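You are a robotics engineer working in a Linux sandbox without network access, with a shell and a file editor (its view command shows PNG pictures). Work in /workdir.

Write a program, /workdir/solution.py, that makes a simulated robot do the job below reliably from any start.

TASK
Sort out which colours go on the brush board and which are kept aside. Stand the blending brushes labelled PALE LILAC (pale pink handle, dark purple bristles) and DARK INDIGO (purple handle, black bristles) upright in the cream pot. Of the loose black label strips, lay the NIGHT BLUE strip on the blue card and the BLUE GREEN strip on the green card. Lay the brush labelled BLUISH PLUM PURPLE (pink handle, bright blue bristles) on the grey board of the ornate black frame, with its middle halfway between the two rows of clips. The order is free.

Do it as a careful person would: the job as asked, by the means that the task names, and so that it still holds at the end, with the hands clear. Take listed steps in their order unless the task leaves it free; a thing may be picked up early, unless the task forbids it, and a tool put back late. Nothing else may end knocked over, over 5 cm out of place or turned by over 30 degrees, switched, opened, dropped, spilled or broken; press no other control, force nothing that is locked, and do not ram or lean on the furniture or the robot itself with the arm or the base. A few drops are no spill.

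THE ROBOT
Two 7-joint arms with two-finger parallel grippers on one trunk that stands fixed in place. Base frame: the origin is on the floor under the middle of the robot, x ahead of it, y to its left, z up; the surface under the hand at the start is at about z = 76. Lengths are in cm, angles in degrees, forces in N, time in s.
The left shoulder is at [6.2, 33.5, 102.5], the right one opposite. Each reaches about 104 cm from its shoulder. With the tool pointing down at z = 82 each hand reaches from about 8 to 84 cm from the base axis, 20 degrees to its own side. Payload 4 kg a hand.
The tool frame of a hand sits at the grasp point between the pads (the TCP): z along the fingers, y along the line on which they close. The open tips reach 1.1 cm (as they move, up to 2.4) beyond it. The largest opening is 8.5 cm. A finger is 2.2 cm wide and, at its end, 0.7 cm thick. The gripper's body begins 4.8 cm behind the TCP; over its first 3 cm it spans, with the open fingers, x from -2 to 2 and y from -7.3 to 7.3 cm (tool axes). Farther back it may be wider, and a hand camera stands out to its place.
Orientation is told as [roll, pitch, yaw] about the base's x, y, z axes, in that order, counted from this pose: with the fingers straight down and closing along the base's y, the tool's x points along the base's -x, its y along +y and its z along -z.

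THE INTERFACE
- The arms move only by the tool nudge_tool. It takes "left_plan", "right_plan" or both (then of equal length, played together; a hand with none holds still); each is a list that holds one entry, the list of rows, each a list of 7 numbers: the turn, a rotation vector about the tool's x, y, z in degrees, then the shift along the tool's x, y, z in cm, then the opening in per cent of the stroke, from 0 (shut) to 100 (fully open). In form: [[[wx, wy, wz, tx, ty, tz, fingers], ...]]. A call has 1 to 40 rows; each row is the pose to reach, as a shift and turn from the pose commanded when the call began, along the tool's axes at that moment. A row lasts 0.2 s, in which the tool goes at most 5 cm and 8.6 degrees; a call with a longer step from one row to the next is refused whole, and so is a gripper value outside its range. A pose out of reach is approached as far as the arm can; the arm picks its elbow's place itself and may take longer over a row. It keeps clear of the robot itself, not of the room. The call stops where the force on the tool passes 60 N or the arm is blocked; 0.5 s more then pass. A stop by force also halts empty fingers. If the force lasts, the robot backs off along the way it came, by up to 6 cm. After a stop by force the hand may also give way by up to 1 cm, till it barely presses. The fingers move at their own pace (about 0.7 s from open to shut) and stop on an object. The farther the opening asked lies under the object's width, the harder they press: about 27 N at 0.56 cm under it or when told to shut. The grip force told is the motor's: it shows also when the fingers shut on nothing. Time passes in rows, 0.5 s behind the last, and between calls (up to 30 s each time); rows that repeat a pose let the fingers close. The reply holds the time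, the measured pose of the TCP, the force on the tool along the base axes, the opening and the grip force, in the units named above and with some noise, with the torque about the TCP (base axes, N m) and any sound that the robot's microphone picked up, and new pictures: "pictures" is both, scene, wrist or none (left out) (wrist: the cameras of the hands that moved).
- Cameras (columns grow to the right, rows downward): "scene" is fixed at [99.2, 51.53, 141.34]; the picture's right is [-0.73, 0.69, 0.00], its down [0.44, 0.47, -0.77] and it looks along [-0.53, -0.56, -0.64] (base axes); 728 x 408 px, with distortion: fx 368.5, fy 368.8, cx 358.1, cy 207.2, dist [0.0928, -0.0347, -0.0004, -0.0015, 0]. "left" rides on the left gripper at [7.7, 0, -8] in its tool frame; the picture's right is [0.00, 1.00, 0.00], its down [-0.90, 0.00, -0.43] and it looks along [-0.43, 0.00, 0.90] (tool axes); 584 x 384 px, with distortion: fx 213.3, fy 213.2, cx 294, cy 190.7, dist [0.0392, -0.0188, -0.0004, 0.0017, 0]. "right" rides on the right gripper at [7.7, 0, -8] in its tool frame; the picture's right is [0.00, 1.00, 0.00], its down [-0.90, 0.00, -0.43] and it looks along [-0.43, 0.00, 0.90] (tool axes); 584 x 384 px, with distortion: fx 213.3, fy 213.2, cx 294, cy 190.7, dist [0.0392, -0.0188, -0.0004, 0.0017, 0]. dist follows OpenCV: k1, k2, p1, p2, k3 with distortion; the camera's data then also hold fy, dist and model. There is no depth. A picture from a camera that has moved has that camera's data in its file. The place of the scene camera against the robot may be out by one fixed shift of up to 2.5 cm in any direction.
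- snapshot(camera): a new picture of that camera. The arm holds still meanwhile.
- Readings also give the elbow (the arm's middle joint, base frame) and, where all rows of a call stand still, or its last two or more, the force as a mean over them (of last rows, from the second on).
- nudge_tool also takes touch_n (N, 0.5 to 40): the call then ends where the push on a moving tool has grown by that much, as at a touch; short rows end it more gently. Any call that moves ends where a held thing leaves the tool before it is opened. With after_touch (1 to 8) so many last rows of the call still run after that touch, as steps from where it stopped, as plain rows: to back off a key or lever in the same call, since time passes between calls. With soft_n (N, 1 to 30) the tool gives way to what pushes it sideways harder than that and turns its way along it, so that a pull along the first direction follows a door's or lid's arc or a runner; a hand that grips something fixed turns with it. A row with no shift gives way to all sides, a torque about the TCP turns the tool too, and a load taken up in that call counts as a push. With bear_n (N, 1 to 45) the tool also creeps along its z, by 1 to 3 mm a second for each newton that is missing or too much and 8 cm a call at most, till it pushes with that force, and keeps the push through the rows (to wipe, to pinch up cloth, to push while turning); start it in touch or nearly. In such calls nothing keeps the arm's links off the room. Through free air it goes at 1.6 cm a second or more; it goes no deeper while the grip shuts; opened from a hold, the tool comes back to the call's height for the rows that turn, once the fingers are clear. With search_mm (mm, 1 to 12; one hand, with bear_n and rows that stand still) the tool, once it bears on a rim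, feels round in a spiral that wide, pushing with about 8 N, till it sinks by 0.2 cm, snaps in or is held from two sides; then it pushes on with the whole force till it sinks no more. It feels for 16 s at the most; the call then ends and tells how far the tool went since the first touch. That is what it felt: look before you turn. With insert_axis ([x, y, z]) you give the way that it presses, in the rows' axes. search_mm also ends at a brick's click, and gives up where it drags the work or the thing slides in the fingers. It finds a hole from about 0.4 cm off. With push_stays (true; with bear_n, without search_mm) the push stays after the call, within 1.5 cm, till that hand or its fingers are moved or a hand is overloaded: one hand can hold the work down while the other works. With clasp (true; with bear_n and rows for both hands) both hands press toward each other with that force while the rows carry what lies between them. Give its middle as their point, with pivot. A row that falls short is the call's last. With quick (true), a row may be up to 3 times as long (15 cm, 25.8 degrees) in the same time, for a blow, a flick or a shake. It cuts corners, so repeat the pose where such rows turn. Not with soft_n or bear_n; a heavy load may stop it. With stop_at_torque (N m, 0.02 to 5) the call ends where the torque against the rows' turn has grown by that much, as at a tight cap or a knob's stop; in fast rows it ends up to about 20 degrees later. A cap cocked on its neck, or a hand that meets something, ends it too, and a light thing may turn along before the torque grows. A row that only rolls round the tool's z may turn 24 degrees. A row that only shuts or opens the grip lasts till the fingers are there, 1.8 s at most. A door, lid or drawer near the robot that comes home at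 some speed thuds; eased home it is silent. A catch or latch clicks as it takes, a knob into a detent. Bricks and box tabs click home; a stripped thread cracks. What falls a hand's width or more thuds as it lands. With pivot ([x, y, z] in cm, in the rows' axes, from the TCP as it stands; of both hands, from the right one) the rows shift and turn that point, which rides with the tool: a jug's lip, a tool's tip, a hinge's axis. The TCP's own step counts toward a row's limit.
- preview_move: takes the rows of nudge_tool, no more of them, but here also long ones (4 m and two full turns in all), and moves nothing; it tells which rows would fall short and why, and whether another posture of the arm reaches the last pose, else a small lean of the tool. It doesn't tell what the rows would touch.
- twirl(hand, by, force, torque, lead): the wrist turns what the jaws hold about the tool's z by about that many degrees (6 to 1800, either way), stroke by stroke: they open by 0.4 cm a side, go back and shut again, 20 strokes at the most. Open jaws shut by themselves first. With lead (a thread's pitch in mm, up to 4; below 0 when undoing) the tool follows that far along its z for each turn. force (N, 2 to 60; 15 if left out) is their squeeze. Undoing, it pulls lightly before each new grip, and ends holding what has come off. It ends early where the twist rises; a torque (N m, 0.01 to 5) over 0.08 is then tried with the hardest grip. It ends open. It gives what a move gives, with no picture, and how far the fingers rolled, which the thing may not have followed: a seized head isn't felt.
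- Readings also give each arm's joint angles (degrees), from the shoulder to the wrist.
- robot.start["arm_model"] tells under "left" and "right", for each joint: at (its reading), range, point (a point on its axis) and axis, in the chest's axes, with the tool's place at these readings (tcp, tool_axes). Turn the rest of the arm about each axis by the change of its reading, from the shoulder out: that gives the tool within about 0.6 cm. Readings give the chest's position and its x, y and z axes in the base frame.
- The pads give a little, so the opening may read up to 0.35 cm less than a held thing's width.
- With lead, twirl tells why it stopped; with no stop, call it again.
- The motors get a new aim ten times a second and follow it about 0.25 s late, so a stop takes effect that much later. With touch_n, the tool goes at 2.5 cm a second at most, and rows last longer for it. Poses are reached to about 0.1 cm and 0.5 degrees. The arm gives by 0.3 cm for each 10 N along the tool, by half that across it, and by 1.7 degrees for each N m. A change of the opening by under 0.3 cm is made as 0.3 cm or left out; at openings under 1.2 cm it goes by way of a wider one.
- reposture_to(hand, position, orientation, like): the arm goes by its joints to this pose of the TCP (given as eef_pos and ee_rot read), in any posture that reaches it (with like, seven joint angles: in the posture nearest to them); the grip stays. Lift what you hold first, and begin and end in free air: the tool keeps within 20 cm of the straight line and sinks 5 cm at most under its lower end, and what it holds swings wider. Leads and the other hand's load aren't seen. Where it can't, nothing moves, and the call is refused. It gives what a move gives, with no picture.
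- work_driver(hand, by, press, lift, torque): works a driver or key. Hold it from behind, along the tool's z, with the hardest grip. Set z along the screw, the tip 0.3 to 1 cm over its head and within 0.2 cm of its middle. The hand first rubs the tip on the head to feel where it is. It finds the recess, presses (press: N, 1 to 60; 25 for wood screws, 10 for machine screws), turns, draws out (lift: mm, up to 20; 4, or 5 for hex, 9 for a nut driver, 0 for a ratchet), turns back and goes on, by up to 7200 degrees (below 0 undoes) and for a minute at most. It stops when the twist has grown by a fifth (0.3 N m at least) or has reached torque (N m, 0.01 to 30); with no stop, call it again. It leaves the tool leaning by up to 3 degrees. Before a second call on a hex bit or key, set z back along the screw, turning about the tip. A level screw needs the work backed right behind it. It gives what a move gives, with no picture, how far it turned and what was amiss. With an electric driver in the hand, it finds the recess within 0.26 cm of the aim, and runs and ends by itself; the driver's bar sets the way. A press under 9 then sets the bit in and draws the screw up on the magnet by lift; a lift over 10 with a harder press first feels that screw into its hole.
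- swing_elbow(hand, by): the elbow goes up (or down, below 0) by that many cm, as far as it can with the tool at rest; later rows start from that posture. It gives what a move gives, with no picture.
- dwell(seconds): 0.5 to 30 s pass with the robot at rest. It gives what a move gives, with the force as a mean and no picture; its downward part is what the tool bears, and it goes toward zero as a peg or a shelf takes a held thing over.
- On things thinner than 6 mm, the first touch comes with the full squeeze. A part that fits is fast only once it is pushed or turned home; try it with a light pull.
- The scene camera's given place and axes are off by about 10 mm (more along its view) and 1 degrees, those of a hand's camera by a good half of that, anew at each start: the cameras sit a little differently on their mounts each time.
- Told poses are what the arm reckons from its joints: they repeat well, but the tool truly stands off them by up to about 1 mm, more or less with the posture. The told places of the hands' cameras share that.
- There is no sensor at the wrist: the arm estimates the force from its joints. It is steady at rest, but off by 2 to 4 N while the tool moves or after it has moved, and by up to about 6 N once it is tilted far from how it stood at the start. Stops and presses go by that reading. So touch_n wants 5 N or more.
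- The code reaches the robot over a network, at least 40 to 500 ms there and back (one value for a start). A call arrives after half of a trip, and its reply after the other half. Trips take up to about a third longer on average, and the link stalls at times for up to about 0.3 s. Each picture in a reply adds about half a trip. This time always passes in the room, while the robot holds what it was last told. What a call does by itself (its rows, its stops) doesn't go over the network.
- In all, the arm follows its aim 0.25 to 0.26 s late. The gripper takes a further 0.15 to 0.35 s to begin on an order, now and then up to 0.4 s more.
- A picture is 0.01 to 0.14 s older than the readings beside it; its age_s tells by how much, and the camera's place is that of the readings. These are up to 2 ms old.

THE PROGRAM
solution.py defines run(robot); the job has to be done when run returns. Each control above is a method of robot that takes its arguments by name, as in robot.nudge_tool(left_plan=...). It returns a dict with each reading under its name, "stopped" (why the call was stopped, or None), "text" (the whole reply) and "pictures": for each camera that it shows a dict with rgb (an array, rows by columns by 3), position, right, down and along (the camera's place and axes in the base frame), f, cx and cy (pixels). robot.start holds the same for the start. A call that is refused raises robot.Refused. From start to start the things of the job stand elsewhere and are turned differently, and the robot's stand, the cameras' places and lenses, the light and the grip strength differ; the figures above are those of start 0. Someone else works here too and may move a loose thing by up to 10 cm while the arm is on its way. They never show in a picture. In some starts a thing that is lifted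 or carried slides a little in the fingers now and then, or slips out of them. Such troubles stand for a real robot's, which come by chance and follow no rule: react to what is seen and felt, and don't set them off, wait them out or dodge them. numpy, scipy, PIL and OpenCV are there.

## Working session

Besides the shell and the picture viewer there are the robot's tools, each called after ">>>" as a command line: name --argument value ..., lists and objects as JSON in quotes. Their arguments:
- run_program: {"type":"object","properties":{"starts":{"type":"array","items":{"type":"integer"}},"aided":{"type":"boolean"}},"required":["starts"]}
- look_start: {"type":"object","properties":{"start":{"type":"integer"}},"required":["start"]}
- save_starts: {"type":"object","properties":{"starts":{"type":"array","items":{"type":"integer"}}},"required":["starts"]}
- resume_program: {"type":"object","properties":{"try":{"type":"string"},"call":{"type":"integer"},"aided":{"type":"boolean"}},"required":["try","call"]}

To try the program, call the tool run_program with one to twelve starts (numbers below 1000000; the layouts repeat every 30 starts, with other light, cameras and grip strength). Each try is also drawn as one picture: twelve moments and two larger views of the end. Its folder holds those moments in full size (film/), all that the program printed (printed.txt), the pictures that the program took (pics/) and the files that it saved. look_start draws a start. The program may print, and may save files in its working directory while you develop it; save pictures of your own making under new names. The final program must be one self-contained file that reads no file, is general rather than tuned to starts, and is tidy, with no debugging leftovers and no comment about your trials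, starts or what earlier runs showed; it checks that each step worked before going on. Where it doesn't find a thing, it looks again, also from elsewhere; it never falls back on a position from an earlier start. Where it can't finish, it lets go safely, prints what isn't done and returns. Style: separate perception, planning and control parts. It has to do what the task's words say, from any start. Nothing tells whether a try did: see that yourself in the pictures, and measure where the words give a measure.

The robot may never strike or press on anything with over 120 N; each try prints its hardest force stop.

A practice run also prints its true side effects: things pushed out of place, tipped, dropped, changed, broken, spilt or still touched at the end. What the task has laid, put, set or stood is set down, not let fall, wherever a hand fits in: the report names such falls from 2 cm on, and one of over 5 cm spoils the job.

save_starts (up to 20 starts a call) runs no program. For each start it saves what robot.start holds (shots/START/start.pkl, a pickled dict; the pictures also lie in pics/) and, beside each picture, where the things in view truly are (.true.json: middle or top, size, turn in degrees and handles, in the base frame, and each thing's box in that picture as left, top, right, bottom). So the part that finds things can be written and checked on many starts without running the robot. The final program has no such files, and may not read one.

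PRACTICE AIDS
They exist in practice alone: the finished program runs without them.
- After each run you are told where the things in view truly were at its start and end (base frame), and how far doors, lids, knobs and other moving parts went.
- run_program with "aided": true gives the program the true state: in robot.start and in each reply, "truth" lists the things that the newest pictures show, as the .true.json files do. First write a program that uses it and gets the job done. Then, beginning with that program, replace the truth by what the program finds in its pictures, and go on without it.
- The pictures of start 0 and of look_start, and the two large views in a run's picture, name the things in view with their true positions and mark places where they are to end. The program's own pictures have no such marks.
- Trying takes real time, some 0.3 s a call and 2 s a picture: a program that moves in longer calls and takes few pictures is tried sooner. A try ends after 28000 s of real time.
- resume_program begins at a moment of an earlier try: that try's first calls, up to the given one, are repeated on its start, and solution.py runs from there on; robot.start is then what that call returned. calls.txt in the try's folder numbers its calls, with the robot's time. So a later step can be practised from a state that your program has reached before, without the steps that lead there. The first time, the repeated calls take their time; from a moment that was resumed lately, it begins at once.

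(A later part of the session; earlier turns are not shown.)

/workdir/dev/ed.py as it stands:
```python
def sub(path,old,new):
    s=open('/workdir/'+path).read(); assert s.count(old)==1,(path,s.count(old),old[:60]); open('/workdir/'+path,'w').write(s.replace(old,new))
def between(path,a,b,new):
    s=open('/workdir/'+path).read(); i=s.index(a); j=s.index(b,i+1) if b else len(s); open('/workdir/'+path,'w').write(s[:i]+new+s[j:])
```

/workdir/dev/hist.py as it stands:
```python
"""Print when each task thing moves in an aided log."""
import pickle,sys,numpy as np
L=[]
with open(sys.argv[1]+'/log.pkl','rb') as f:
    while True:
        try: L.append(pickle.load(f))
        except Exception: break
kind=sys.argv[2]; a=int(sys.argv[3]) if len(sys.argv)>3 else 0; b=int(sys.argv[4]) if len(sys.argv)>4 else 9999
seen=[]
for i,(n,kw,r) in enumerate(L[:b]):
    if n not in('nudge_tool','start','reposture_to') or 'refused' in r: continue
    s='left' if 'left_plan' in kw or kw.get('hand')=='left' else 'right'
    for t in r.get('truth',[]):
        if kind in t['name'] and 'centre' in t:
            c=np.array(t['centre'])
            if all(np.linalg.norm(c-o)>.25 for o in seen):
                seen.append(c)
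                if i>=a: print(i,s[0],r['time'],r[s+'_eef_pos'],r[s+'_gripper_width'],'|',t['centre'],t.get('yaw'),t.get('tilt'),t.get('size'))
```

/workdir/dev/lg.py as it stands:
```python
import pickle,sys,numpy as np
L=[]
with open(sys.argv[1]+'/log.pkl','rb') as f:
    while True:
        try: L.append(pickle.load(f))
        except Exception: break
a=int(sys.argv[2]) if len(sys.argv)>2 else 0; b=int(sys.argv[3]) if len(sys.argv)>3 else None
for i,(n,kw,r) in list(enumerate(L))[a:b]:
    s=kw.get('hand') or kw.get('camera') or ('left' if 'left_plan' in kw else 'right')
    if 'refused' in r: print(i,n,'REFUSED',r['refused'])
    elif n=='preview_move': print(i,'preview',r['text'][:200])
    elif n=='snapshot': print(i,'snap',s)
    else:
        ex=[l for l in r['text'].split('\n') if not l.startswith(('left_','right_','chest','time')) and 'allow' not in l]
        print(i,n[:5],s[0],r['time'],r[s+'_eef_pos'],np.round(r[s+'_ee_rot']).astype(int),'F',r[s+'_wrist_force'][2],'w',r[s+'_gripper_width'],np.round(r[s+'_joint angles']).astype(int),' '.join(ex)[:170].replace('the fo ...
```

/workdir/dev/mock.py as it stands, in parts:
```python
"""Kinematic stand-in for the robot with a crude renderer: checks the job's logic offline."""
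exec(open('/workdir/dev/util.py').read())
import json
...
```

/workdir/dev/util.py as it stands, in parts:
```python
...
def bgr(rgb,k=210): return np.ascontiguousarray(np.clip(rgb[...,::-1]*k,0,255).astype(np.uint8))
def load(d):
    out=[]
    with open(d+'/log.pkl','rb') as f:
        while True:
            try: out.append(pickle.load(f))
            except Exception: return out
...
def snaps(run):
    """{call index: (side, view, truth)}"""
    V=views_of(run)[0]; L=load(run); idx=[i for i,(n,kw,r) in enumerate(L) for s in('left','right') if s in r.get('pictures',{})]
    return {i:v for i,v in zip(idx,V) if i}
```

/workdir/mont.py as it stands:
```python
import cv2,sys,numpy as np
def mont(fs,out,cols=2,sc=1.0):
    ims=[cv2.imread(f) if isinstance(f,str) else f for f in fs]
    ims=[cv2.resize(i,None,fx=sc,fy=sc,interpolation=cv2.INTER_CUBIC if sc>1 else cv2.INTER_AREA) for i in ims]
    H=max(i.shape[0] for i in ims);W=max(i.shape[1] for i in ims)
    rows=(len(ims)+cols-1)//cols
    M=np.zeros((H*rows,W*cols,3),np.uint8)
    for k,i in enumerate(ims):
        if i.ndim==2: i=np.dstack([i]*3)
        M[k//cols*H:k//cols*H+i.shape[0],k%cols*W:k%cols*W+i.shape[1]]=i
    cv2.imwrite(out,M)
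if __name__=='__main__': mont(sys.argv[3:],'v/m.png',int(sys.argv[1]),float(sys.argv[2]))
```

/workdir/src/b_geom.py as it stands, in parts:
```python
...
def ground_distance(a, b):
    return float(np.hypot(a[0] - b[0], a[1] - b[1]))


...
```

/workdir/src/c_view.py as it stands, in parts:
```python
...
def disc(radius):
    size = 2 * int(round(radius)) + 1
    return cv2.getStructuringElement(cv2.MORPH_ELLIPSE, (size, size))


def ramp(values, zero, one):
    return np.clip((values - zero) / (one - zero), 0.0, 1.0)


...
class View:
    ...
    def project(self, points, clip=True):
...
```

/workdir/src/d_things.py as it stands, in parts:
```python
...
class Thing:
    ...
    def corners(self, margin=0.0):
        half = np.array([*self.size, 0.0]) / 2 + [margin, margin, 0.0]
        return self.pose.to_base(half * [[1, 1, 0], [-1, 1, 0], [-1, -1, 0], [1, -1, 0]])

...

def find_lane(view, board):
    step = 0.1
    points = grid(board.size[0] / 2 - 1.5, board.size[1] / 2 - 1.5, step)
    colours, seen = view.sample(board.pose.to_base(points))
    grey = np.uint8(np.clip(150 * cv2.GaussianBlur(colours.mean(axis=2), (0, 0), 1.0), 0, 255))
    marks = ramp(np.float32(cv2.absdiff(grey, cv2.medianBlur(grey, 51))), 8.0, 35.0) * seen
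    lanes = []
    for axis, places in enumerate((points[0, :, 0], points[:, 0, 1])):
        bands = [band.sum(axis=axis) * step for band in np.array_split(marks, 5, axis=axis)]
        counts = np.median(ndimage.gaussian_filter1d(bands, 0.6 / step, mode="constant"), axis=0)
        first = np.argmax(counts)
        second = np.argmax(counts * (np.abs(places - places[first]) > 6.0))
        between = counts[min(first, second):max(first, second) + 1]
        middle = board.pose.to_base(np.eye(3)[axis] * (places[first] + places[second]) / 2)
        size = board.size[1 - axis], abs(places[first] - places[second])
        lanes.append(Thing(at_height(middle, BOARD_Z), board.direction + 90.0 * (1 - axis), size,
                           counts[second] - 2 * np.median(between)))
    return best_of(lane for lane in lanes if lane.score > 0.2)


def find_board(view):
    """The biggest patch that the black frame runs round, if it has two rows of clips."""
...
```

>>> run_program --starts '[21,23,24,27,28]' --aided true

```text
start 21: the program ran to its end; ended at 1547 s after 750 calls; force stops 0; side effects: none; picture: runs/025_start21/film.png
truly, at the start (base frame, cm): blending brush middle [62.5, 2.1, 77.2], turned 9.0 degrees; brush pot middle [31.8, 34.8, 81.0], turned -93.0 degrees; blending brush middle [62.2, -12.9, 77.2], turned 4.0 degrees; label strip middle [65.8, -28.6, 76.1], its own corners [[66.3, -25.3, 76.3], [64.5, -31.6, 76.3], [65.3, -31.9, 76.3], [67.1, -25.6, 76.3]], 100% lying open; blank card middle [29.8, -5.6, 76.0], turned 179.0 degrees; label strip middle [61.2, -25.6, 76.1], its own corners [[59.1, -22.5, 76.1], [62.5, -29.1, 76.1], [63.3, -28.7, 76.1], [59.9, -22.1, 76.1]], 100% lying open; blank card middle [28.0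, -35.6, 76.0], turned -133.0 degrees; blending brush middle [62.6, -7.3, 77.2], turned 1.0 degrees; board middle top [79.5, 24.0, 76.9], turned -90.0 degrees
truly, at the end (base frame, cm): blending brush middle [31.8, 30.7, 83.9], turned -91.0 degrees; brush pot middle [31.8, 34.8, 81.0], turned -93.0 degrees; blending brush middle [31.3, 39.0, 84.0], turned 100.0 degrees; label strip middle [55.1, -18.1, 76.1], its own corners [[55.2, -14.8, 76.2], [54.0, -21.2, 76.3], [54.9, -21.4, 76.3], [56.1, -14.9, 76.2]], 100% lying open; blank card middle [29.8, -5.6, 76.0], turned 179.0 degrees; label strip middle [27.9, -35.5, 76.1], its own corners [[26.4, -32.0, 76.2], [28.5, -39.2, 76.2], [29.4, -38.9, 76.2], [27.2, -31.7, 76.2]], 100% lying open; blank card middle [28.0, -35.6, 76.0], turned -133.0 degrees; blending brush middle [78.2, 24.0, 78.1], turned 90.0 degrees; board middle top [79.5, 24.0, 76.9], turned -90.0 degrees; blank card middle [60.0, 71.5, 76.0], turned -86.0 degrees
truly, parts that move: loose clip tongue turns from 0 (shut) to 28 (open) degrees: -0 at the start, -0 to -0 on the way, -0 at the end; loose clip tongue turns from 0 (shut) to 28 (open) degrees: -0 at the start, -0 to -0 on the way, -0 at the end; loose clip tongue turns from 0 (shut) to 28 (open) degrees: -0 at the start, -0 to -0 on the way, -0 at the end; third lower clip tongue turns from 0 (shut) to 28 (open) degrees: -0 at the start, -0 to -0 on the way, -0 at the end; fourth lower clip tongue turns from 0 (shut) to 28 (open) degrees: -0 at the start, -0 to -0 on the way, -0 at the end; fifth lower clip tongue turns from 0 (shut) to 28 (open) degrees: -0 at the start, -0 to -0 on the way, -0 at the end; second lower clip tongue turns from 0 (shut) to 28 (open) degrees: -0 at the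 start, -0 to -0 on the way, -0 at the end; sixth lower clip tongue turns from 0 (shut) to 28 (open) degrees: -0 at the start, -0 to -0 on the way, -0 at the end
INJECTED strip [ 56. -15.  82.] 217.5
NIGHT BLUE: the held thing left the tool
NIGHT BLUE: NIGHT BLUE is nowhere to be seen
NIGHT BLUE: NIGHT BLUE is nowhere to be seen
NIGHT BLUE: NIGHT BLUE is nowhere to be seen
NIGHT BLUE: NIGHT BLUE is nowhere to be seen
INJECTED neck [42. 10. 89.] 1181.2
PALE LILAC: the held thing left the tool
INJECTED head [ 40.  22. 106.] 1244.0
PALE LILAC: the held thing left the tool
NIGHT BLUE: NIGHT BLUE is nowhere to be seen
NIGHT BLUE: NIGHT BLUE is nowhere to be seen
NIGHT BLUE: NIGHT BLUE is nowhere to be seen
NIGHT BLUE: NIGHT BLUE is nowhere to be seen
NIGHT BLUE: NIGHT BLUE is nowhere to be seen
NIGHT BLUE: NIGHT BLUE is nowhere to be seen
NIGHT BLUE: NIGHT BLUE is nowhere to be seen
NIGHT BLUE: NIGHT BLUE is nowhere to be seen
NIGHT BLUE: NIGHT BLUE is nowhere to be seen
NIGHT BLUE: NIGHT BLUE is nowhere to be seen
NIGHT BLUE: NIGHT BLUE is nowhere to be seen
NIGHT BLUE: NIGHT BLUE is nowhere to be seen
NIGHT BLUE: NIGHT BLUE is nowhere to be seen
NIGHT BLUE: NIGHT BLUE is nowhere to be seen
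NIGHT BLUE: NIGHT BLUE is nowhere to be seen
done: BLUISH PLUM PURPLE to the grey board
NOT DONE: NIGHT BLUE to the blue card
done: BLUE GREEN to the green card
done: DARK INDIGO to the cream pot
done: PALE LILAC to the cream pot

start 23: the program ran to its end; ended at 1554 s after 937 calls; force stops 0; side effects: none; picture: runs/025_start23/film.png
truly, at the start (base frame, cm): blending brush middle [62.5, 2.1, 77.2], turned 9.0 degrees; brush pot middle [37.0, 28.3, 81.0], turned -80.0 degrees; blending brush middle [62.2, -12.9, 77.2], turned 4.0 degrees; label strip middle [65.8, -28.6, 76.1], its own corners [[66.3, -25.3, 76.3], [64.5, -31.6, 76.3], [65.3, -31.9, 76.3], [67.1, -25.6, 76.3]], 100% lying open; blank card middle [32.3, -0.1, 76.0], turned 2.0 degrees; label strip middle [61.2, -25.6, 76.1], its own corners [[59.1, -22.5, 76.1], [62.5, -29.2, 76.1], [63.3, -28.7, 76.1], [59.9, -22.1, 76.1]], 100% lying open; blank card middle [29.4, -17.8, 76.0], turned -40.0 degrees; blending brush middle [62.6, -7.3, 77.2], turned 1.0 degrees; board middle top [79.5, 24.0, 76.9], turned -90.0 degrees; label strip middle [49.2, -23.7, 76.0], its own corners [[49.5, -20.0, 76.1], [48.0, -27.2, 76.1], [48.9, -27.4, 76.1], [50.4, -20.2, 76.1]], 100% lying open; label strip middle [52.4, -25.2, 76.1], its own corners [[51.5, -21.8, 76.2], [52.4, -28.7, 76.2], [53.3, -28.6, 76.2], [52.4, -21.7, 76.2]], 100% lying open; label strip middle [55.2, -24.1, 76.1], its own corners [[55.3, -20.6, 76.2], [54.2, -27.5, 76.3], [55.1, -27.6, 76.3], [56.2, -20.7, 76.2]], 100% lying open; loose clip tongue middle [55.7, -36.7, 77.1], turned to -0.0 degrees (shut 0.0, open 28.0); loose clip tongue middle [53.0, -39.8, 77.1], turned to -0.0 degrees (shut 0.0, open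 28.0); adhesive clip middle [55.7, -36.8, 76.5], turned -78.0 degrees; adhesive clip middle [53.1, -39.8, 76.5], turned -10.0 degrees
truly, at the end (base frame, cm): blending brush middle [34.4, 20.5, 77.2], turned 0.0 degrees; brush pot middle [37.0, 28.3, 81.0], turned -80.0 degrees; blending brush middle [36.4, 32.5, 84.0], turned 108.0 degrees; label strip middle [31.9, -0.1, 76.2], its own corners [[31.3, 3.2, 76.3], [31.6, -3.4, 76.3], [32.5, -3.4, 76.3], [32.2, 3.2, 76.3]], 100% lying open; blank card middle [32.3, -0.3, 76.0], turned 2.0 degrees; label strip middle [29.2, -17.8, 76.1], its own corners [[26.0, -15.7, 76.2], [31.8, -20.5, 76.2], [32.4, -19.8, 76.2], [26.6, -15.1, 76.2]], 100% lying open; blank card middle [29.4, -17.8, 76.0], turned -40.0 degrees; blending brush middle [78.3, 25.2, 78.0], turned 95.0 degrees; board middle top [79.5, 24.0, 76.9], turned -90.0 degrees
truly, parts that move: loose clip tongue turns from 0 (shut) to 28 (open) degrees: -0 at the start, -0 to -0 on the way, -0 at the end; loose clip tongue turns from 0 (shut) to 28 (open) degrees: -0 at the start, -0 to -0 on the way, -0 at the end; third lower clip tongue turns from 0 (shut) to 28 (open) degrees: -0 at the start, -0 to -0 on the way, -0 at the end; fourth lower clip tongue turns from 0 (shut) to 28 (open) degrees: -0 at the start, -0 to -0 on the way, -0 at the end; fifth lower clip tongue turns from 0 (shut) to 28 (open) degrees: -0 at the start, -0 to -0 on the way, -0 at the end; second lower clip tongue turns from 0 (shut) to 28 (open) degrees: -0 at the start, -0 to -0 on the way, -0 at the end; sixth lower clip tongue turns from 0 (shut) to 28 (open) degrees: -0 at the start, -0 to -0 on the way, -0 at the end; first lower clip tongue turns from 0 (shut) to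 28 (open) degrees: -0 at the start, -0 to -0 on the way, -0 at the end
INJECTED neck [66. -5. 83.] 107.0
BLUISH PLUM PURPLE: the held thing left the tool
INJECTED neck [71.  2. 83.] 150.9
BLUISH PLUM PURPLE: the held thing left the tool
BLUISH PLUM PURPLE: the fingers did not close on BLUISH PLUM PURPLE as they should
BLUISH PLUM PURPLE: the fingers did not close on BLUISH PLUM PURPLE as they should
BLUISH PLUM PURPLE: no clear view of BLUISH PLUM PURPLE
BLUISH PLUM PURPLE: no clear view of BLUISH PLUM PURPLE
INJECTED strip [38. -1. 82.] 503.6
NIGHT BLUE: the held thing left the tool
INJECTED head [40. 11. 89.] 840.5
PALE LILAC: the held thing left the tool
PALE LILAC: no bare spot from which PALE LILAC could go on
PALE LILAC: no bare spot from which PALE LILAC could go on
PALE LILAC: no bare spot from which PALE LILAC could go on
PALE LILAC: no bare spot from which PALE LILAC could go on
PALE LILAC: no bare spot from which PALE LILAC could go on
BLUISH PLUM PURPLE: no clear view of BLUISH PLUM PURPLE
BLUISH PLUM PURPLE: the fingers did not close on BLUISH PLUM PURPLE as they should
BLUISH PLUM PURPLE: the fingers did not close on BLUISH PLUM PURPLE as they should
BLUISH PLUM PURPLE: the fingers did not close on BLUISH PLUM PURPLE as they should
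BLUISH PLUM PURPLE: the fingers did not close on BLUISH PLUM PURPLE as they should
PALE LILAC: no bare spot from which PALE LILAC could go on
PALE LILAC: no bare spot from which PALE LILAC could go on
PALE LILAC: no bare spot from which PALE LILAC could go on
PALE LILAC: no bare spot from which PALE LILAC could go on
PALE LILAC: no bare spot from which PALE LILAC could go on
PALE LILAC: no bare spot from which PALE LILAC could go on
PALE LILAC: no bare spot from which PALE LILAC could go on
PALE LILAC: no bare spot from which PALE LILAC could go on
PALE LILAC: no bare spot from which PALE LILAC could go on
PALE LILAC: no bare spot from which PALE LILAC could go on
PALE LILAC: no bare spot from which PALE LILAC could go on
PALE LILAC: no bare spot from which PALE LILAC could go on
done: BLUISH PLUM PURPLE to the grey board
done: NIGHT BLUE to the blue card
done: BLUE GREEN to the green card
done: DARK INDIGO to the cream pot
NOT DONE: PALE LILAC to the cream pot

start 24: the program ran to its end; ended at 988 s after 445 calls; force stops 0; side effects: none; picture: runs/025_start24/film.png
truly, at the start (base frame, cm): blending brush middle [62.5, 7.1, 77.2], turned 9.0 degrees; brush pot middle [26.4, 30.1, 81.0], turned -119.0 degrees; blending brush middle [62.2, -7.9, 77.2], turned 4.0 degrees; label strip middle [65.8, -23.6, 76.1], its own corners [[66.3, -20.3, 76.3], [64.5, -26.6, 76.3], [65.3, -26.9, 76.3], [67.1, -20.6, 76.3]], 100% lying open; blank card middle [36.1, 7.6, 76.0], turned 151.0 degrees; label strip middle [61.2, -20.6, 76.1], its own corners [[59.1, -17.5, 76.1], [62.5, -24.2, 76.1], [63.3, -23.7, 76.1], [59.9, -17.1, 76.1]], 100% lying open; blank card middle [35.8, -33.0, 76.0], turned 82.0 degrees; blending brush middle [62.6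, -2.3, 77.2], turned 1.0 degrees; board middle top [79.5, 29.0, 76.9], turned -90.0 degrees; label strip middle [49.2, -18.7, 76.0], its own corners [[49.5, -15.0, 76.1], [48.0, -22.2, 76.1], [48.9, -22.4, 76.1], [50.4, -15.2, 76.1]], 100% lying open; label strip middle [52.4, -20.2, 76.1], its own corners [[51.5, -16.8, 76.2], [52.4, -23.7, 76.2], [53.3, -23.6, 76.2], [52.4, -16.7, 76.2]], 100% lying open; label strip middle [55.2, -19.1, 76.1], its own corners [[55.3, -15.6, 76.2], [54.2, -22.5, 76.3], [55.1, -22.6, 76.3], [56.2, -15.7, 76.2]], 100% lying open; loose clip tongue middle [53.0, -34.8, 77.1], turned to -0.0 degrees (shut 0.0, open 28.0); loose clip tongue middle [55.7, -31.7, 77.1], turned to -0.0 degrees (shut 0.0, open 28.0); adhesive clip middle [53.1, -34.8, 76.5], turned -10.0 degrees; adhesive clip middle [55.7, -31.8, 76.5], turned -78.0 degrees
truly, at the end (base frame, cm): blending brush middle [29.9, 27.2, 84.0], turned -45.0 degrees; brush pot middle [26.5, 29.8, 81.0], turned -123.0 degrees; blending brush middle [26.4, 29.5, 82.9], turned -106.0 degrees; label strip middle [36.0, 7.5, 76.1], its own corners [[35.5, 10.8, 76.3], [35.6, 4.2, 76.3], [36.5, 4.2, 76.3], [36.4, 10.8, 76.3]], 100% lying open; blank card middle [36.1, 7.4, 76.0], turned 151.0 degrees; label strip middle [35.9, -33.0, 76.1], its own corners [[34.0, -29.7, 76.2], [36.9, -36.7, 76.2], [37.7, -36.3, 76.2], [34.9, -29.4, 76.2]], 100% lying open; blank card middle [35.8, -33.0, 76.0], turned 82.0 degrees; blending brush middle [81.2, 28.9, 78.1], turned 90.0 degrees; board middle top [79.5, 29.0, 76.9], turned -90.0 degrees
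truly, parts that move: loose clip tongue turns from 0 (shut) to 28 (open) degrees: -0 at the start, -0 to -0 on the way, -0 at the end; loose clip tongue turns from 0 (shut) to 28 (open) degrees: -0 at the start, -0 to -0 on the way, -0 at the end; loose clip tongue turns from 0 (shut) to 28 (open) degrees: -0 at the start, -0 to -0 on the way, -0 at the end; fifth lower clip tongue turns from 0 (shut) to 28 (open) degrees: -0 at the start, -0 to -0 on the way, -0 at the end; sixth lower clip tongue turns from 0 (shut) to 28 (open) degrees: -0 at the start, -0 to -0 on the way, -0 at the end; fourth lower clip tongue turns from 0 (shut) to 28 (open) degrees: -0 at the start, -0 to -0 on the way, -0 at the end; third lower clip tongue turns from 0 (shut) to 28 (open) degrees: -0 at the start, -0 to -0 on the way, -0 at the end; second lower clip tongue turns from 0 (shut) to 28 (open) degrees: -0 at the start, -0 to -0 on the way, -0 at the end
INJECTED neck [77. 26. 83.] 126.8
BLUISH PLUM PURPLE: the held thing left the tool
INJECTED strip [36.  8. 82.] 289.9
NIGHT BLUE: the held thing left the tool
INJECTED neck [ 51. -12.  83.] 489.8
DARK INDIGO: the held thing left the tool
INJECTED head [43. -2. 98.] 590.5
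DARK INDIGO: the held thing left the tool
done: BLUISH PLUM PURPLE to the grey board
done: NIGHT BLUE to the blue card
done: BLUE GREEN to the green card
done: DARK INDIGO to the cream pot
done: PALE LILAC to the cream pot

start 27: the program ran to its end; ended at 881 s after 439 calls; force stops 0; side effects: none; picture: runs/025_start27/film.png
truly, at the start (base frame, cm): blending brush middle [67.5, 2.1, 77.2], turned 9.0 degrees; brush pot middle [42.6, 26.2, 81.0], turned 12.0 degrees; blending brush middle [67.2, -12.9, 77.2], turned 4.0 degrees; label strip middle [70.8, -28.6, 76.1], its own corners [[71.3, -25.3, 76.3], [69.5, -31.6, 76.3], [70.3, -31.9, 76.3], [72.1, -25.6, 76.3]], 100% lying open; blank card middle [45.8, -0.6, 76.0], turned 166.0 degrees; label strip middle [66.2, -25.6, 76.1], its own corners [[64.1, -22.5, 76.1], [67.5, -29.2, 76.1], [68.3, -28.7, 76.1], [64.9, -22.1, 76.1]], 100% lying open; blank card middle [34.5, -40.2, 76.0], turned -47.0 degrees; blending brush middle [67.6, -7.3, 77.2], turned 1.0 degrees; board middle top [84.5, 24.0, 76.9], turned -90.0 degrees; label strip middle [54.2, -23.7, 76.0], its own corners [[54.5, -20.0, 76.1], [53.0, -27.2, 76.1], [53.9, -27.4, 76.1], [55.4, -20.2, 76.1]], 100% lying open; label strip middle [57.4, -25.2, 76.1], its own corners [[56.5, -21.8, 76.2], [57.4, -28.7, 76.2], [58.3, -28.6, 76.2], [57.4, -21.7, 76.2]], 100% lying open; loose clip tongue middle [58.0, -39.8, 77.1], turned to -0.0 degrees (shut 0.0, open 28.0); loose clip tongue middle [60.7, -36.7, 77.1], turned to -0.0 degrees (shut 0.0, open 28.0); adhesive clip middle [58.1, -39.8, 76.5], turned -10.0 degrees; adhesive clip middle [60.7, -36.8, 76.5], turned -78.0 degrees; label strip middle [60.2, -24.1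, 76.1], its own corners [[60.3, -20.6, 76.2], [59.2, -27.5, 76.3], [60.1, -27.6, 76.3], [61.2, -20.7, 76.2]], 100% lying open
truly, at the end (base frame, cm): blending brush middle [42.2, 24.4, 83.2], turned 46.0 degrees; brush pot middle [42.6, 26.2, 81.0], turned 12.0 degrees; blending brush middle [42.5, 23.7, 82.8], turned -55.0 degrees; label strip middle [45.9, -0.7, 76.2], its own corners [[46.2, 2.6, 76.3], [44.6, -3.7, 76.3], [45.5, -4.0, 76.3], [47.1, 2.4, 76.3]], 100% lying open; blank card middle [45.8, -0.5, 76.0], turned 166.0 degrees; label strip middle [34.4, -40.3, 76.1], its own corners [[33.1, -36.7, 76.2], [34.8, -44.0, 76.2], [35.6, -43.8, 76.2], [34.0, -36.5, 76.2]], 100% lying open; blank card middle [34.5, -40.2, 76.0], turned -47.0 degrees; blending brush middle [83.4, 24.1, 77.5], turned -89.0 degrees; board middle top [84.5, 24.0, 76.9], turned -90.0 degrees
truly, parts that move: loose clip tongue turns from 0 (shut) to 28 (open) degrees: -0 at the start, -0 to -0 on the way, -0 at the end; loose clip tongue turns from 0 (shut) to 28 (open) degrees: -0 at the start, -0 to -0 on the way, -0 at the end; loose clip tongue turns from 0 (shut) to 28 (open) degrees: -0 at the start, -0 to -0 on the way, -0 at the end; fourth lower clip tongue turns from 0 (shut) to 28 (open) degrees: -0 at the start, -0 to -0 on the way, -0 at the end; fifth lower clip tongue turns from 0 (shut) to 28 (open) degrees: -0 at the start, -0 to -0 on the way, -0 at the end; sixth lower clip tongue turns from 0 (shut) to 28 (open) degrees: -0 at the start, -0 to -0 on the way, -0 at the end; third lower clip tongue turns from 0 (shut) to 28 (open) degrees: -0 at the start, -0 to -0 on the way, -0 at the end; second lower clip tongue turns from 0 (shut) to 28 (open) degrees: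 -0 at the start, -0 to -0 on the way, -0 at the end
INJECTED neck [70. -5. 83.] 117.6
BLUISH PLUM PURPLE: the held thing left the tool
INJECTED neck [76.  4. 83.] 164.2
BLUISH PLUM PURPLE: the held thing left the tool
INJECTED strip [46. -1. 82.] 350.5
NIGHT BLUE: the held thing left the tool
INJECTED head [ 44.  36. 107.] 809.8
PALE LILAC: the held thing left the tool
done: BLUISH PLUM PURPLE to the grey board
done: NIGHT BLUE to the blue card
done: BLUE GREEN to the green card
done: DARK INDIGO to the cream pot
done: PALE LILAC to the cream pot

start 28: the program crashed; ended at 2006 s after 820 calls; force stops 0; side effects: none; picture: runs/025_start28/film.png
truly, at the start (base frame, cm): blending brush middle [67.5, 2.1, 77.2], turned 9.0 degrees; brush pot middle [32.1, 14.0, 81.0], turned 142.0 degrees; blending brush middle [67.2, -12.9, 77.2], turned 4.0 degrees; label strip middle [70.8, -28.6, 76.1], its own corners [[71.3, -25.3, 76.3], [69.5, -31.6, 76.3], [70.3, -31.9, 76.3], [72.1, -25.6, 76.3]], 100% lying open; blank card middle [41.9, -9.0, 76.0], turned -73.0 degrees; label strip middle [66.2, -25.6, 76.1], its own corners [[64.1, -22.5, 76.1], [67.5, -29.2, 76.1], [68.3, -28.7, 76.1], [64.9, -22.1, 76.1]], 100% lying open; blank card middle [32.1, -25.7, 76.0], turned -17.0 degrees; blending brush middle [67.6, -7.3, 77.2], turned 1.0 degrees; board middle top [84.5, 24.0, 76.9], turned -90.0 degrees; label strip middle [56.0, -10.0, 76.0], its own corners [[54.7, -6.5, 76.1], [56.5, -13.8, 76.1], [57.3, -13.5, 76.1], [55.5, -6.3, 76.1]], 100% lying open; label strip middle [54.2, -23.7, 76.0], its own corners [[54.5, -20.0, 76.1], [53.0, -27.2, 76.1], [53.9, -27.4, 76.1], [55.4, -20.2, 76.1]], 100% lying open; label strip middle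 [57.4, -25.2, 76.1], its own corners [[56.5, -21.8, 76.2], [57.4, -28.7, 76.2], [58.3, -28.6, 76.2], [57.4, -21.7, 76.2]], 100% lying open; blending brush middle [68.7, -1.0, 77.2], turned -5.0 degrees; label strip middle [60.2, -24.1, 76.1], its own corners [[60.3, -20.6, 76.2], [59.2, -27.5, 76.3], [60.1, -27.6, 76.3], [61.2, -20.7, 76.2]], 100% lying open; blending brush middle [67.8, -4.4, 77.2], turned -1.0 degrees; blending brush middle [72.2, 14.5, 78.1], turned -1.0 degrees
truly, at the end (base frame, cm): blending brush middle [47.3, 6.4, 77.1], turned -126.0 degrees; brush pot middle [32.1, 14.0, 81.0], turned 142.0 degrees; blending brush middle [29.9, 10.4, 84.0], turned -114.0 degrees; label strip middle [41.9, -9.0, 76.2], its own corners [[42.1, -5.7, 76.3], [40.7, -12.1, 76.3], [41.6, -12.3, 76.3], [43.0, -5.8, 76.3]], 100% lying open; blank card middle [41.9, -9.0, 76.0], turned -72.0 degrees; label strip middle [32.0, -25.8, 76.1], its own corners [[30.8, -22.2, 76.2], [32.4, -29.5, 76.2], [33.3, -29.3, 76.2], [31.7, -22.0, 76.2]], 100% lying open; blank card middle [32.1, -25.7, 76.0], turned -17.0 degrees; blending brush middle [83.0, 23.9, 78.1], turned 90.0 degrees; board middle top [84.5, 24.0, 76.9], turned -90.0 degrees
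truly, parts that move: loose clip tongue turns from 0 (shut) to 28 (open) degrees: -0 at the start, -0 to -0 on the way, -0 at the end; loose clip tongue turns from 0 (shut) to 28 (open) degrees: -0 at the start, -0 to -0 on the way, -0 at the end; loose clip tongue turns from 0 (shut) to 28 (open) degrees: -0 at the start, -0 to -0 on the way, -0 at the end; third lower clip tongue turns from 0 (shut) to 28 (open) degrees: -0 at the start, -0 to -0 on the way, -0 at the end; fourth lower clip tongue turns from 0 (shut) to 28 (open) degrees: -0 at the start, -0 to -0 on the way, -0 at the end; fifth lower clip tongue turns from 0 (shut) to 28 (open) degrees: -0 at the start, -0 to -0 on the way, -0 at the end; second lower clip tongue turns from 0 (shut) to 28 (open) degrees: -0 at the start, -0 to -0 on the way, -0 at the end; sixth lower clip tongue turns from 0 (shut) to 28 (open) degrees: -0 at the start, -0 to -0 on the way, -0 at the end
~^^^^^^^^^^^^^^^^^
  File "solution.py", line 1524, in travel
    self.move_exactly(*route, pace=3.5 if self.load else 4.8)
    ~~~~~~~~~~~~~~~~~^^^^^^^^^^^^^^^^^^^^^^^^^^^^^^^^^^^^^^^^
  File "solution.py", line 1471, in move_exactly
    self.move(*waypoints, pace=pace, settle=1)
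    ~~~~~~~~~^^^^^^^^^^^^^^^^^^^^^^^^^^^^^^^^^
  File "solution.py", line 1464, in move
    stopped = self._follow(waypoints, pace, settle)
  File "solution.py", line 1453, in _follow
    reply = self._nudge(batch, **options)
  File "solution.py", line 2022, in _nudge
    return _nudge0(self, poses, **options)
  File "solution.py", line 1416, in _nudge
    reply = self.robot.nudge_tool(**self._plan(poses), **options)
  File "solution.py", line 2039, in call
    if rep.get('time', 0) > 2000: raise RuntimeError('time cap')
                                  ^^^^^^^^^^^^^^^^^^^^^^^^^^^^^^
RuntimeError: time cap

During handling of the above exception, another exception occurred:

Traceback (most recent call last):
  File "solution.py", line 2044, in run
    _run(_Log(robot))
    ~~~~^^^^^^^^^^^^^
  File "solution.py", line 2003, in run
    job.finish()
    ~~~~~~~~~~^^
  File "solution.py", line 1991, in finish
    hand.park(self.obstacles)
    ~~~~~~~~~^^^^^^^^^^^^^^^^
  File "solution.py", line 1536, in park
    self.travel(self.rest, obstacles)
    ~~~~~~~~~~~^^^^^^^^^^^^^^^^^^^^^^
  File "solution.py", line 1518, in travel
    self.rise_to(TRAVEL_Z)
    ~~~~~~~~~~~~^^^^^^^^^^
  File "solution.py", line 1531, in rise_to
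    self.move(straight if self.can_follow(straight) else self.model.swung_up(self.aim, missing))
    ~~~~~~~~~^^^^^^^^^^^^^^^^^^^^^^^^^^^^^^^^^^^^^^^^^^^^^^^^^^^^^^^^^^^^^^^^^^^^^^^^^^^^^^^^^^^
  File "solution.py", line 1464, in move
    stopped = self._follow(waypoints, pace, settle)
  File "solution.py", line 1453, in _follow
    reply = self._nudge(batch, **options)
  File "solution.py", line 2022, in _nudge
    return _nudge0(self, poses, **options)
  File "solution.py", line 1416, in _nudge
    reply = self.robot.nudge_tool(**self._plan(poses), **options)
  File "solution.py", line 2039, in call
    if rep.get('time', 0) > 2000: raise RuntimeError('time cap')
                                  ^^^^^^^^^^^^^^^^^^^^^^^^^^^^^^
RuntimeError: time cap
```

```bash
cd /workdir && cat runs/025_start28/printed.txt | head -30 | cut -c1-150; cat > dev/ev_lane.py <<'EOF'
exec(open('/workdir/dev/util.py').read())
ims=[]
for run in sys.argv[1:]:
    L=load(run); bm=[t for t in L[0][2]['truth'] if t['name']=='board middle'][0]['top']; out=[]
    for i,(s,v,T) in snaps(run).items():
        if v.camera.p[2]<103 or ground_distance(v.camera.p,bm)>32 or v.opening<8: continue
        b=find_board(v)
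        if not b: out.append(f'{i}:-'); continue
        e=b.lane.middle[0]-bm[0]+1.5
        out.append('%d:%.1f,%.1f w%.1f s%.2f'%(i,e,b.lane.middle[1]-bm[1],b.lane.size[1],b.lane.score))
        if abs(e)>0.7:
            im=bgr(v.rgb)
            for th,c in((b,(0,255,0)),(b.lane,(0,0,255))): cv2.polylines(im,[v.project(th.corners(),clip=False).astype(np.int32)],True,c)
            cv2.putText(im,f'{run[5:]} {i}',(5,20),0,.6,(0,0,255),2); ims.append(im)
    print(run[5:],' | '.join(out)[:420])
if ims: mont(ims[:6],'v/m.png',3,1.0)
EOF
python3 dev/ev_lane.py runs/025_start2[1347]
```

```text
INJECTED head [36. -5. 94.] 410.5
DARK INDIGO: the held thing left the tool
INJECTED neck [54.  5. 93.] 604.1
PALE LILAC: the held thing left the tool
INJECTED neck [46. 16. 88.] 690.0
PALE LILAC: the held thing left the tool
PALE LILAC: the fingers did not close on PALE LILAC as they should
PALE LILAC: the fingers did not close on PALE LILAC as they should
PALE LILAC: the fingers did not close on PALE LILAC as they should
PALE LILAC: stopped in row 5 (left hand): the held thing left the tool; the commanded pose is now the measured one
PALE LILAC: the fingers did not close on PALE LILAC as they should
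PALE LILAC: the fingers did not close on PALE LILAC as they should
PALE LILAC: the fingers did not close on PALE LILAC as they should
PALE LILAC: the fingers did not close on PALE LILAC as they should
PALE LILAC: the fingers did not close on PALE LILAC as they should
PALE LILAC: the fingers did not close on PALE LILAC as they should
PALE LILAC: the fingers did not close on PALE LILAC as they should
PALE LILAC: the fingers did not close on PALE LILAC as they should
PALE LILAC: the fingers did not close on PALE LILAC as they should
Traceback (most recent call last):
  File "solution.py", line 1999, in run
    job.work()
    ~~~~~~~~^^
  File "solution.py", line 1981, in work
    if item not in self.done and any(self.attempt(item, self.place_and_check) for _ in range(ATTEMPTS)):
                                 ~~~^^^^^^^^^^^^^^^^^^^^^^^^^^^^^^^^^^^^^^^^^^^^^^^^^^^^^^^^^^^^^^^^^^^
  File "solution.py", line 1981, in <genexpr>
    if item not in self.done and any(self.attempt(item, self.place_and_check) for _ in range(ATTEMPTS)):
                                     ~~~~~~~~~~~~^^^^^^^^^^^^^^^^^^^^^^^^^^^^
  File "solution.py", line 1966, in attempt
025_start21 24:-0.2,0.4 w14.9 s0.80 | 27:-0.0,-0.1 w14.5 s0.57 | 30:- | 33:0.2,0.1 w14.5 s1.15 | 280:-3.2,-2.7 w14.3 s0.46 | 302:-3.2,-0.0 w7.7 s1.32 | 306:3.6,0.3 w7.5 s1.35 | 321:-3.3,-0.1 w7.7 s1.01 | 361:3.6,-0.5 w7.4 s1.05 | 401:-3.7,0.1 w7.3 s0.91 | 404:- | 407:-3.4,0.2 w7.7 s0.83 | 419:-
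025_start23 24:0.1,0.2 w14.8 s1.26 | 27:0.2,-0.2 w14.7 s1.07 | 30:- | 33:0.3,0.1 w14.8 s1.31 | 56:0.3,0.1 w14.6 s1.33 | 82:0.4,0.1 w14.8 s1.36 | 129:0.3,0.2 w14.7 s1.31 | 188:0.4,0.0 w14.6 s1.31 | 216:-0.1,0.1 w14.8 s1.24 | 605:0.2,-0.1 w14.9 s1.36 | 652:-0.1,-0.1 w14.9 s1.35 | 688:0.2,-0.0 w14.9 s1.37 | 743:0.4,0.2 w14.7 s1.41 | 781:-0.1,-0.0 w15.0 s1.14
025_start24 24:-0.2,-0.1 w14.9 s0.25 | 27:-0.1,-0.2 w14.6 s1.42 | 30:- | 33:0.1,0.1 w14.6 s1.34 | 54:3.1,-0.1 w7.8 s1.19
025_start27 24:0.1,0.1 w14.6 s1.14 | 27:- | 33:-0.1,0.0 w14.9 s1.19 | 54:-0.1,0.1 w14.9 s1.14 | 81:-0.1,0.1 w15.0 s1.11 | 96:-
```

View /workdir/v/m.png

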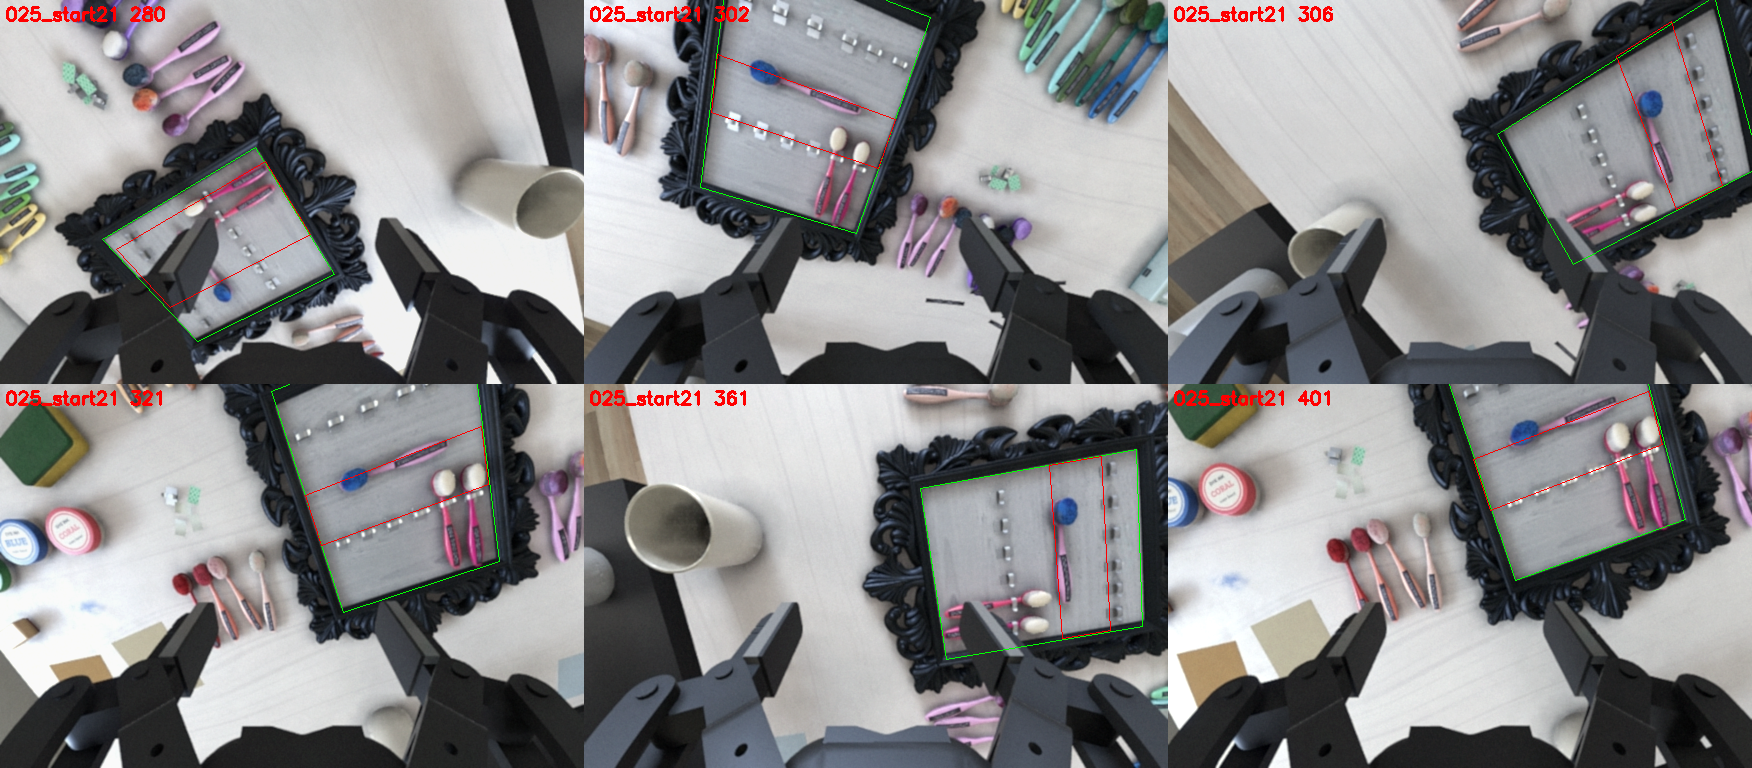

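```bash
cd /workdir && python3 - <<'EOF'
exec(open('dev/ed.py').read())
if 'colourful' not in open('src/d_things.py').read():
    sub('src/d_things.py','''def find_lane(view, board):
''','''def find_lane(view, board):
    """The part between two rows of colourless marks: what has colour is a brush, not a clip."""
''')
    sub('src/d_things.py','''    marks = ramp(np.float32(cv2.absdiff(grey, cv2.medianBlur(grey, 51))), 8.0, 35.0) * seen
''','''    colourful = ndimage.binary_dilation(np.ptp(cv2.blur(colours, (3, 3)), axis=2) > 0.14, disc(0.8 / step))
    marks = ramp(np.float32(cv2.absdiff(grey, cv2.medianBlur(grey, 51))), 8.0, 35.0) * (seen & ~colourful)
''')
    sub('src/d_things.py','places[first]) > 6.0))','places[first]) > 10.0))')
EOF
python3 dev/ev_lane.py runs/025_start2[14] runs/024_* runs/023_* | cut -c1-330; python3 dev/hist.py runs/025_start23 brush 40 300 | cut -c1-120; python3 dev/lg.py runs/025_start28 | awk '$4>690 && $4<900' | grep -v prev | grep -v snap | awk '{print}' | grep -E ", (7[0-9]|8[01])\.[0-9]+\]" | cut -c1-110;  python3 dev/hist.py runs/025_start28 brush 290 480 | cut -c1-120
```

```text
025_start21 24:0.0,0.4 w14.3 s0.45 | 27:-0.1,-0.1 w14.6 s0.57 | 30:- | 33:0.2,0.1 w14.6 s0.84 | 280:- | 302:0.3,0.1 w14.7 s1.11 | 306:0.2,0.1 w14.3 s0.81 | 321:0.2,-0.1 w14.5 s0.86 | 361:-0.2,-0.5 w15.0 s0.89 | 401:- | 404:- | 407:0.3,0.2 w14.5 s0.81 | 419:-
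025_start24 24:-0.2,-0.1 w14.9 s0.25 | 27:-0.2,-0.2 w14.9 s1.42 | 30:- | 33:0.0,0.1 w14.8 s1.08 | 54:-0.5,-0.1 w15.0 s0.88
024_start10 24:0.1,0.3 w15.1 s0.80 | 27:0.2,-0.0 w15.0 s1.00 | 30:0.1,0.1 w15.4 s0.92 | 33:-0.1,-0.0 w15.2 s1.02
024_start12 24:- | 27:-0.2,-0.2 w14.7 s1.47 | 30:- | 33:-0.1,0.0 w14.7 s0.87
024_start14 24:- | 27:-0.2,-0.3 w14.9 s1.57 | 30:- | 33:0.1,0.1 w14.9 s1.09
024_start16 26:-0.3,-0.1 w15.0 s0.50 | 29:- | 35:-0.3,-0.1 w14.8 s1.04
024_start17 24:0.0,0.6 w14.4 s0.46 | 27:-0.0,0.1 w14.8 s0.43 | 30:0.3,-2.5 w14.0 s0.29 | 33:0.2,0.1 w14.3 s0.63 | 55:- | 79:-0.3,0.2 w15.0 s0.81 | 278:- | 281:0.0,0.5 w14.4 s0.32 | 284:0.4,-0.0 w14.4 s0.53 | 306:-0.4,-0.2 w15.3 s0.89 | 309:0.1,-0.1 w14.5 s0.95 | 366:- | 369:-0.2,0.0 w15.1 s0.22 | 372:-4.9,0.2 w25.0 s0.29 | 391:-
024_start18 24:-0.4,0.1 w14.8 s0.56 | 27:0.0,-0.2 w14.1 s0.90 | 30:- | 33:-0.6,-0.0 w14.9 s0.92 | 51:-0.1,-0.0 w14.9 s1.06 | 75:0.0,-0.1 w14.8 s0.94 | 96:0.1,-0.0 w14.8 s0.93 | 117:0.0,-0.1 w14.7 s1.03 | 137:0.1,0.0 w14.7 s0.90 | 379:0.1,-0.5 w14.9 s0.96 | 405:-0.1,-0.0 w14.8 s0.95 | 426:-0.0,-0.1 w14.7 s0.99 | 448:-0.1,-0.1 w14
024_start19 24:0.0,0.4 w14.3 s0.47 | 27:-0.1,0.0 w14.8 s1.16 | 30:0.2,-2.6 w14.1 s0.25 | 33:0.0,0.2 w14.9 s1.07
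024_start29 24:-0.0,0.5 w14.1 s0.36 | 27:-0.3,0.0 w14.6 s1.25 | 30:0.2,-2.5 w13.7 s0.28 | 33:-0.0,0.2 w14.8 s1.12
023_start13 25:-0.2,-0.3 w15.0 s0.57 | 28:- | 34:-0.3,-0.1 w15.0 s1.10
023_start15 24:0.0,-0.0 w15.2 s0.63 | 27:- | 33:-0.1,-0.0 w15.2 s1.11
023_start22 27:- | 33:-0.2,0.1 w15.2 s1.02
023_start25 24:-0.2,-0.1 w15.0 s0.60 | 27:-0.1,-0.2 w14.9 s0.90 | 30:- | 33:-0.4,-0.0 w14.9 s1.22
023_start26 24:-0.1,-0.2 w15.0 s0.49 | 27:- | 33:-0.2,-0.1 w15.0 s1.01
023_start29 24:-0.1,0.5 w14.2 s0.50 | 27:-0.2,-0.0 w14.6 s1.16 | 30:0.0,-2.6 w13.9 s0.29 | 33:-0.0,0.2 w14.8 s1.15
45 l 99.7 [64.31, -7.33, 79.11] 0.7 | [62.6, -7.3, 77.6] 0.0 0 [14.9, 2.6, 2.4]
46 l 101.3 [64.34, -7.37, 82.69] 0.7 | [62.6, -7.4, 81.2] 0.0 0 [14.9, 2.6, 2.4]
48 l 102.9 [65.86, -5.22, 83.15] 0.7 | [64.2, -5.4, 81.6] 7.0 1 [14.9, 2.6, 2.4]
49 l 104.9 [65.86, -5.22, 83.14] 2.92 | [64.6, -7.3, 77.2] -1.0 0 [14.9, 2.6, 2.4]
70 l 140.8 [66.37, -7.37, 78.66] 1.85 | [62.8, -4.1, 77.2] 0.0 0 [14.9, 2.4, 2.4]
72 l 143.6 [66.35, -7.36, 79.21] 0.7 | [64.6, -7.4, 77.8] 0.0 0 [14.9, 2.6, 2.4]
73 l 145.2 [66.4, -7.25, 82.73] 0.7 | [64.7, -7.3, 81.3] 0.0 0 [14.9, 2.6, 2.4]
75 l 147.3 [71.39, 1.58, 83.19] 0.7 | [69.9, 0.8, 81.7] 26.0 1 [14.9, 2.6, 2.4]
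76 l 149.1 [71.39, 1.58, 83.21] 2.92 | [62.4, 2.4, 77.2] 12.0 0 [14.9, 2.5, 2.4]
76 l 149.1 [71.39, 1.58, 83.21] 2.92 | [68.2, -0.7, 77.1] -4.0 84 [14.9, 2.6, 2.4]
182 l 316.6 [65.42, -0.56, 78.63] 2.18 | [68.4, -0.4, 77.1] 4.0 88 [14.9, 2.6, 2.4]
182 l 316.6 [65.42, -0.56, 78.63] 2.18 | [63.8, -1.3, 77.2] 2.0 4 [14.9, 2.5, 2.4]
326 nudge l 747.5 [49.71, 24.26, 81.13] [  0  55 102] F -0.3 w 4.0 [-54  65 -49 111 -22  30 121] 
327 nudge l 749.9 [49.75, 24.25, 78.37] [  0  55 102] F -0.8 w 4.0 [-54  69 -48 110 -20  28 123] 
328 nudge l 752.5 [49.73, 24.25, 78.38] [  0  55 102] F -0.5 w 1.08 [-54  69 -48 110 -20  28 123] 
329 nudge l 755.0 [49.73, 24.25, 78.38] [  0  55 102] F -0.8 w 4.03 [-54  69 -48 110 -20  28 123] 
354 nudge l 823.7 [51.3, 14.04, 81.35] [  0   0 -83] F 0.4 w 2.99 [  33   40   17   96  -16   46 -106] 
355 nudge l 826.1 [51.3, 14.05, 78.54] [  0   0 -83] F 0.1 w 2.99 [  33   43   16   97  -17   42 -105] 
356 nudge l 828.5 [51.3, 14.04, 78.57] [  0   0 -83] F 0.5 w 2.38 [  33   43   16   97  -17   42 -105] 
357 nudge l 830.8 [51.31, 14.05, 78.54] [  0   0 -83] F 0.2 w 2.99 [  33   43   16   97  -17   42 -105] 
381 nudge l 886.7 [50.42, 23.05, 81.29] [  0   0 -85] F -0.6 w 3.85 [ 25  38  19 103 -18  42 -92] 
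382 nudge l 889.1 [50.48, 23.05, 78.45] [  0   0 -85] F -1.5 w 3.85 [ 24  41  18 104 -19  38 -90] 
383 nudge l 891.7 [50.47, 23.05, 78.47] [  0   0 -85] F -1.5 w 1.04 [ 24  41  18 104 -19  38 -90] 
384 nudge l 894.1 [50.47, 23.05, 78.47] [  0   0 -85] F -1.6 w 3.74 [ 24  41  18 104 -19  38 -90] 
294 l 678.9 [54.08, 11.55, 78.96] 0.72 | [53.3, 13.3, 77.0] -63.0 171 [14.9, 2.5, 2.4]
295 l 681.0 [54.05, 11.55, 82.51] 0.72 | [53.2, 13.3, 80.6] -63.0 171 [14.9, 2.5, 2.4]
297 l 685.2 [45.89, 16.06, 88.21] 0.72 | [46.0, 18.0, 86.3] -93.0 171 [14.9, 2.5, 2.4]
298 l 687.6 [45.88, 16.08, 88.22] 2.88 | [50.3, 18.7, 77.1] -73.0 85 [14.9, 2.5, 2.4]
411 l 953.1 [50.8, 16.93, 78.98] 0.5 | [50.2, 18.8, 77.6] -91.0 85 [14.9, 2.5, 2.4]
412 l 955.1 [50.76, 16.99, 82.55] 0.0 | [54.1, 19.3, 77.1] -87.0 77 [14.9, 2.5, 2.4]
465 l 1079.0 [54.05, 17.45, 79.03] 0.5 | [54.4, 19.4, 77.1] -81.0 85 [14.9, 2.5, 2.4]
466 l 1080.4 [53.97, 17.48, 79.52] 0.5 | [54.3, 19.4, 77.6] -82.0 85 [14.9, 2.5, 2.4]
467 l 1082.3 [54.0, 17.56, 82.56] 0.5 | [54.3, 19.5, 80.7] -82.0 85 [14.9, 2.5, 2.4]
469 l 1086.0 [50.08, 13.48, 82.48] 0.5 | [50.4, 15.4, 80.6] -81.0 85 [14.9, 2.5, 2.4]
470 l 1088.4 [50.16, 13.47, 79.12] 0.5 | [50.5, 15.4, 77.2] -81.0 85 [14.9, 2.5, 2.4]
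```

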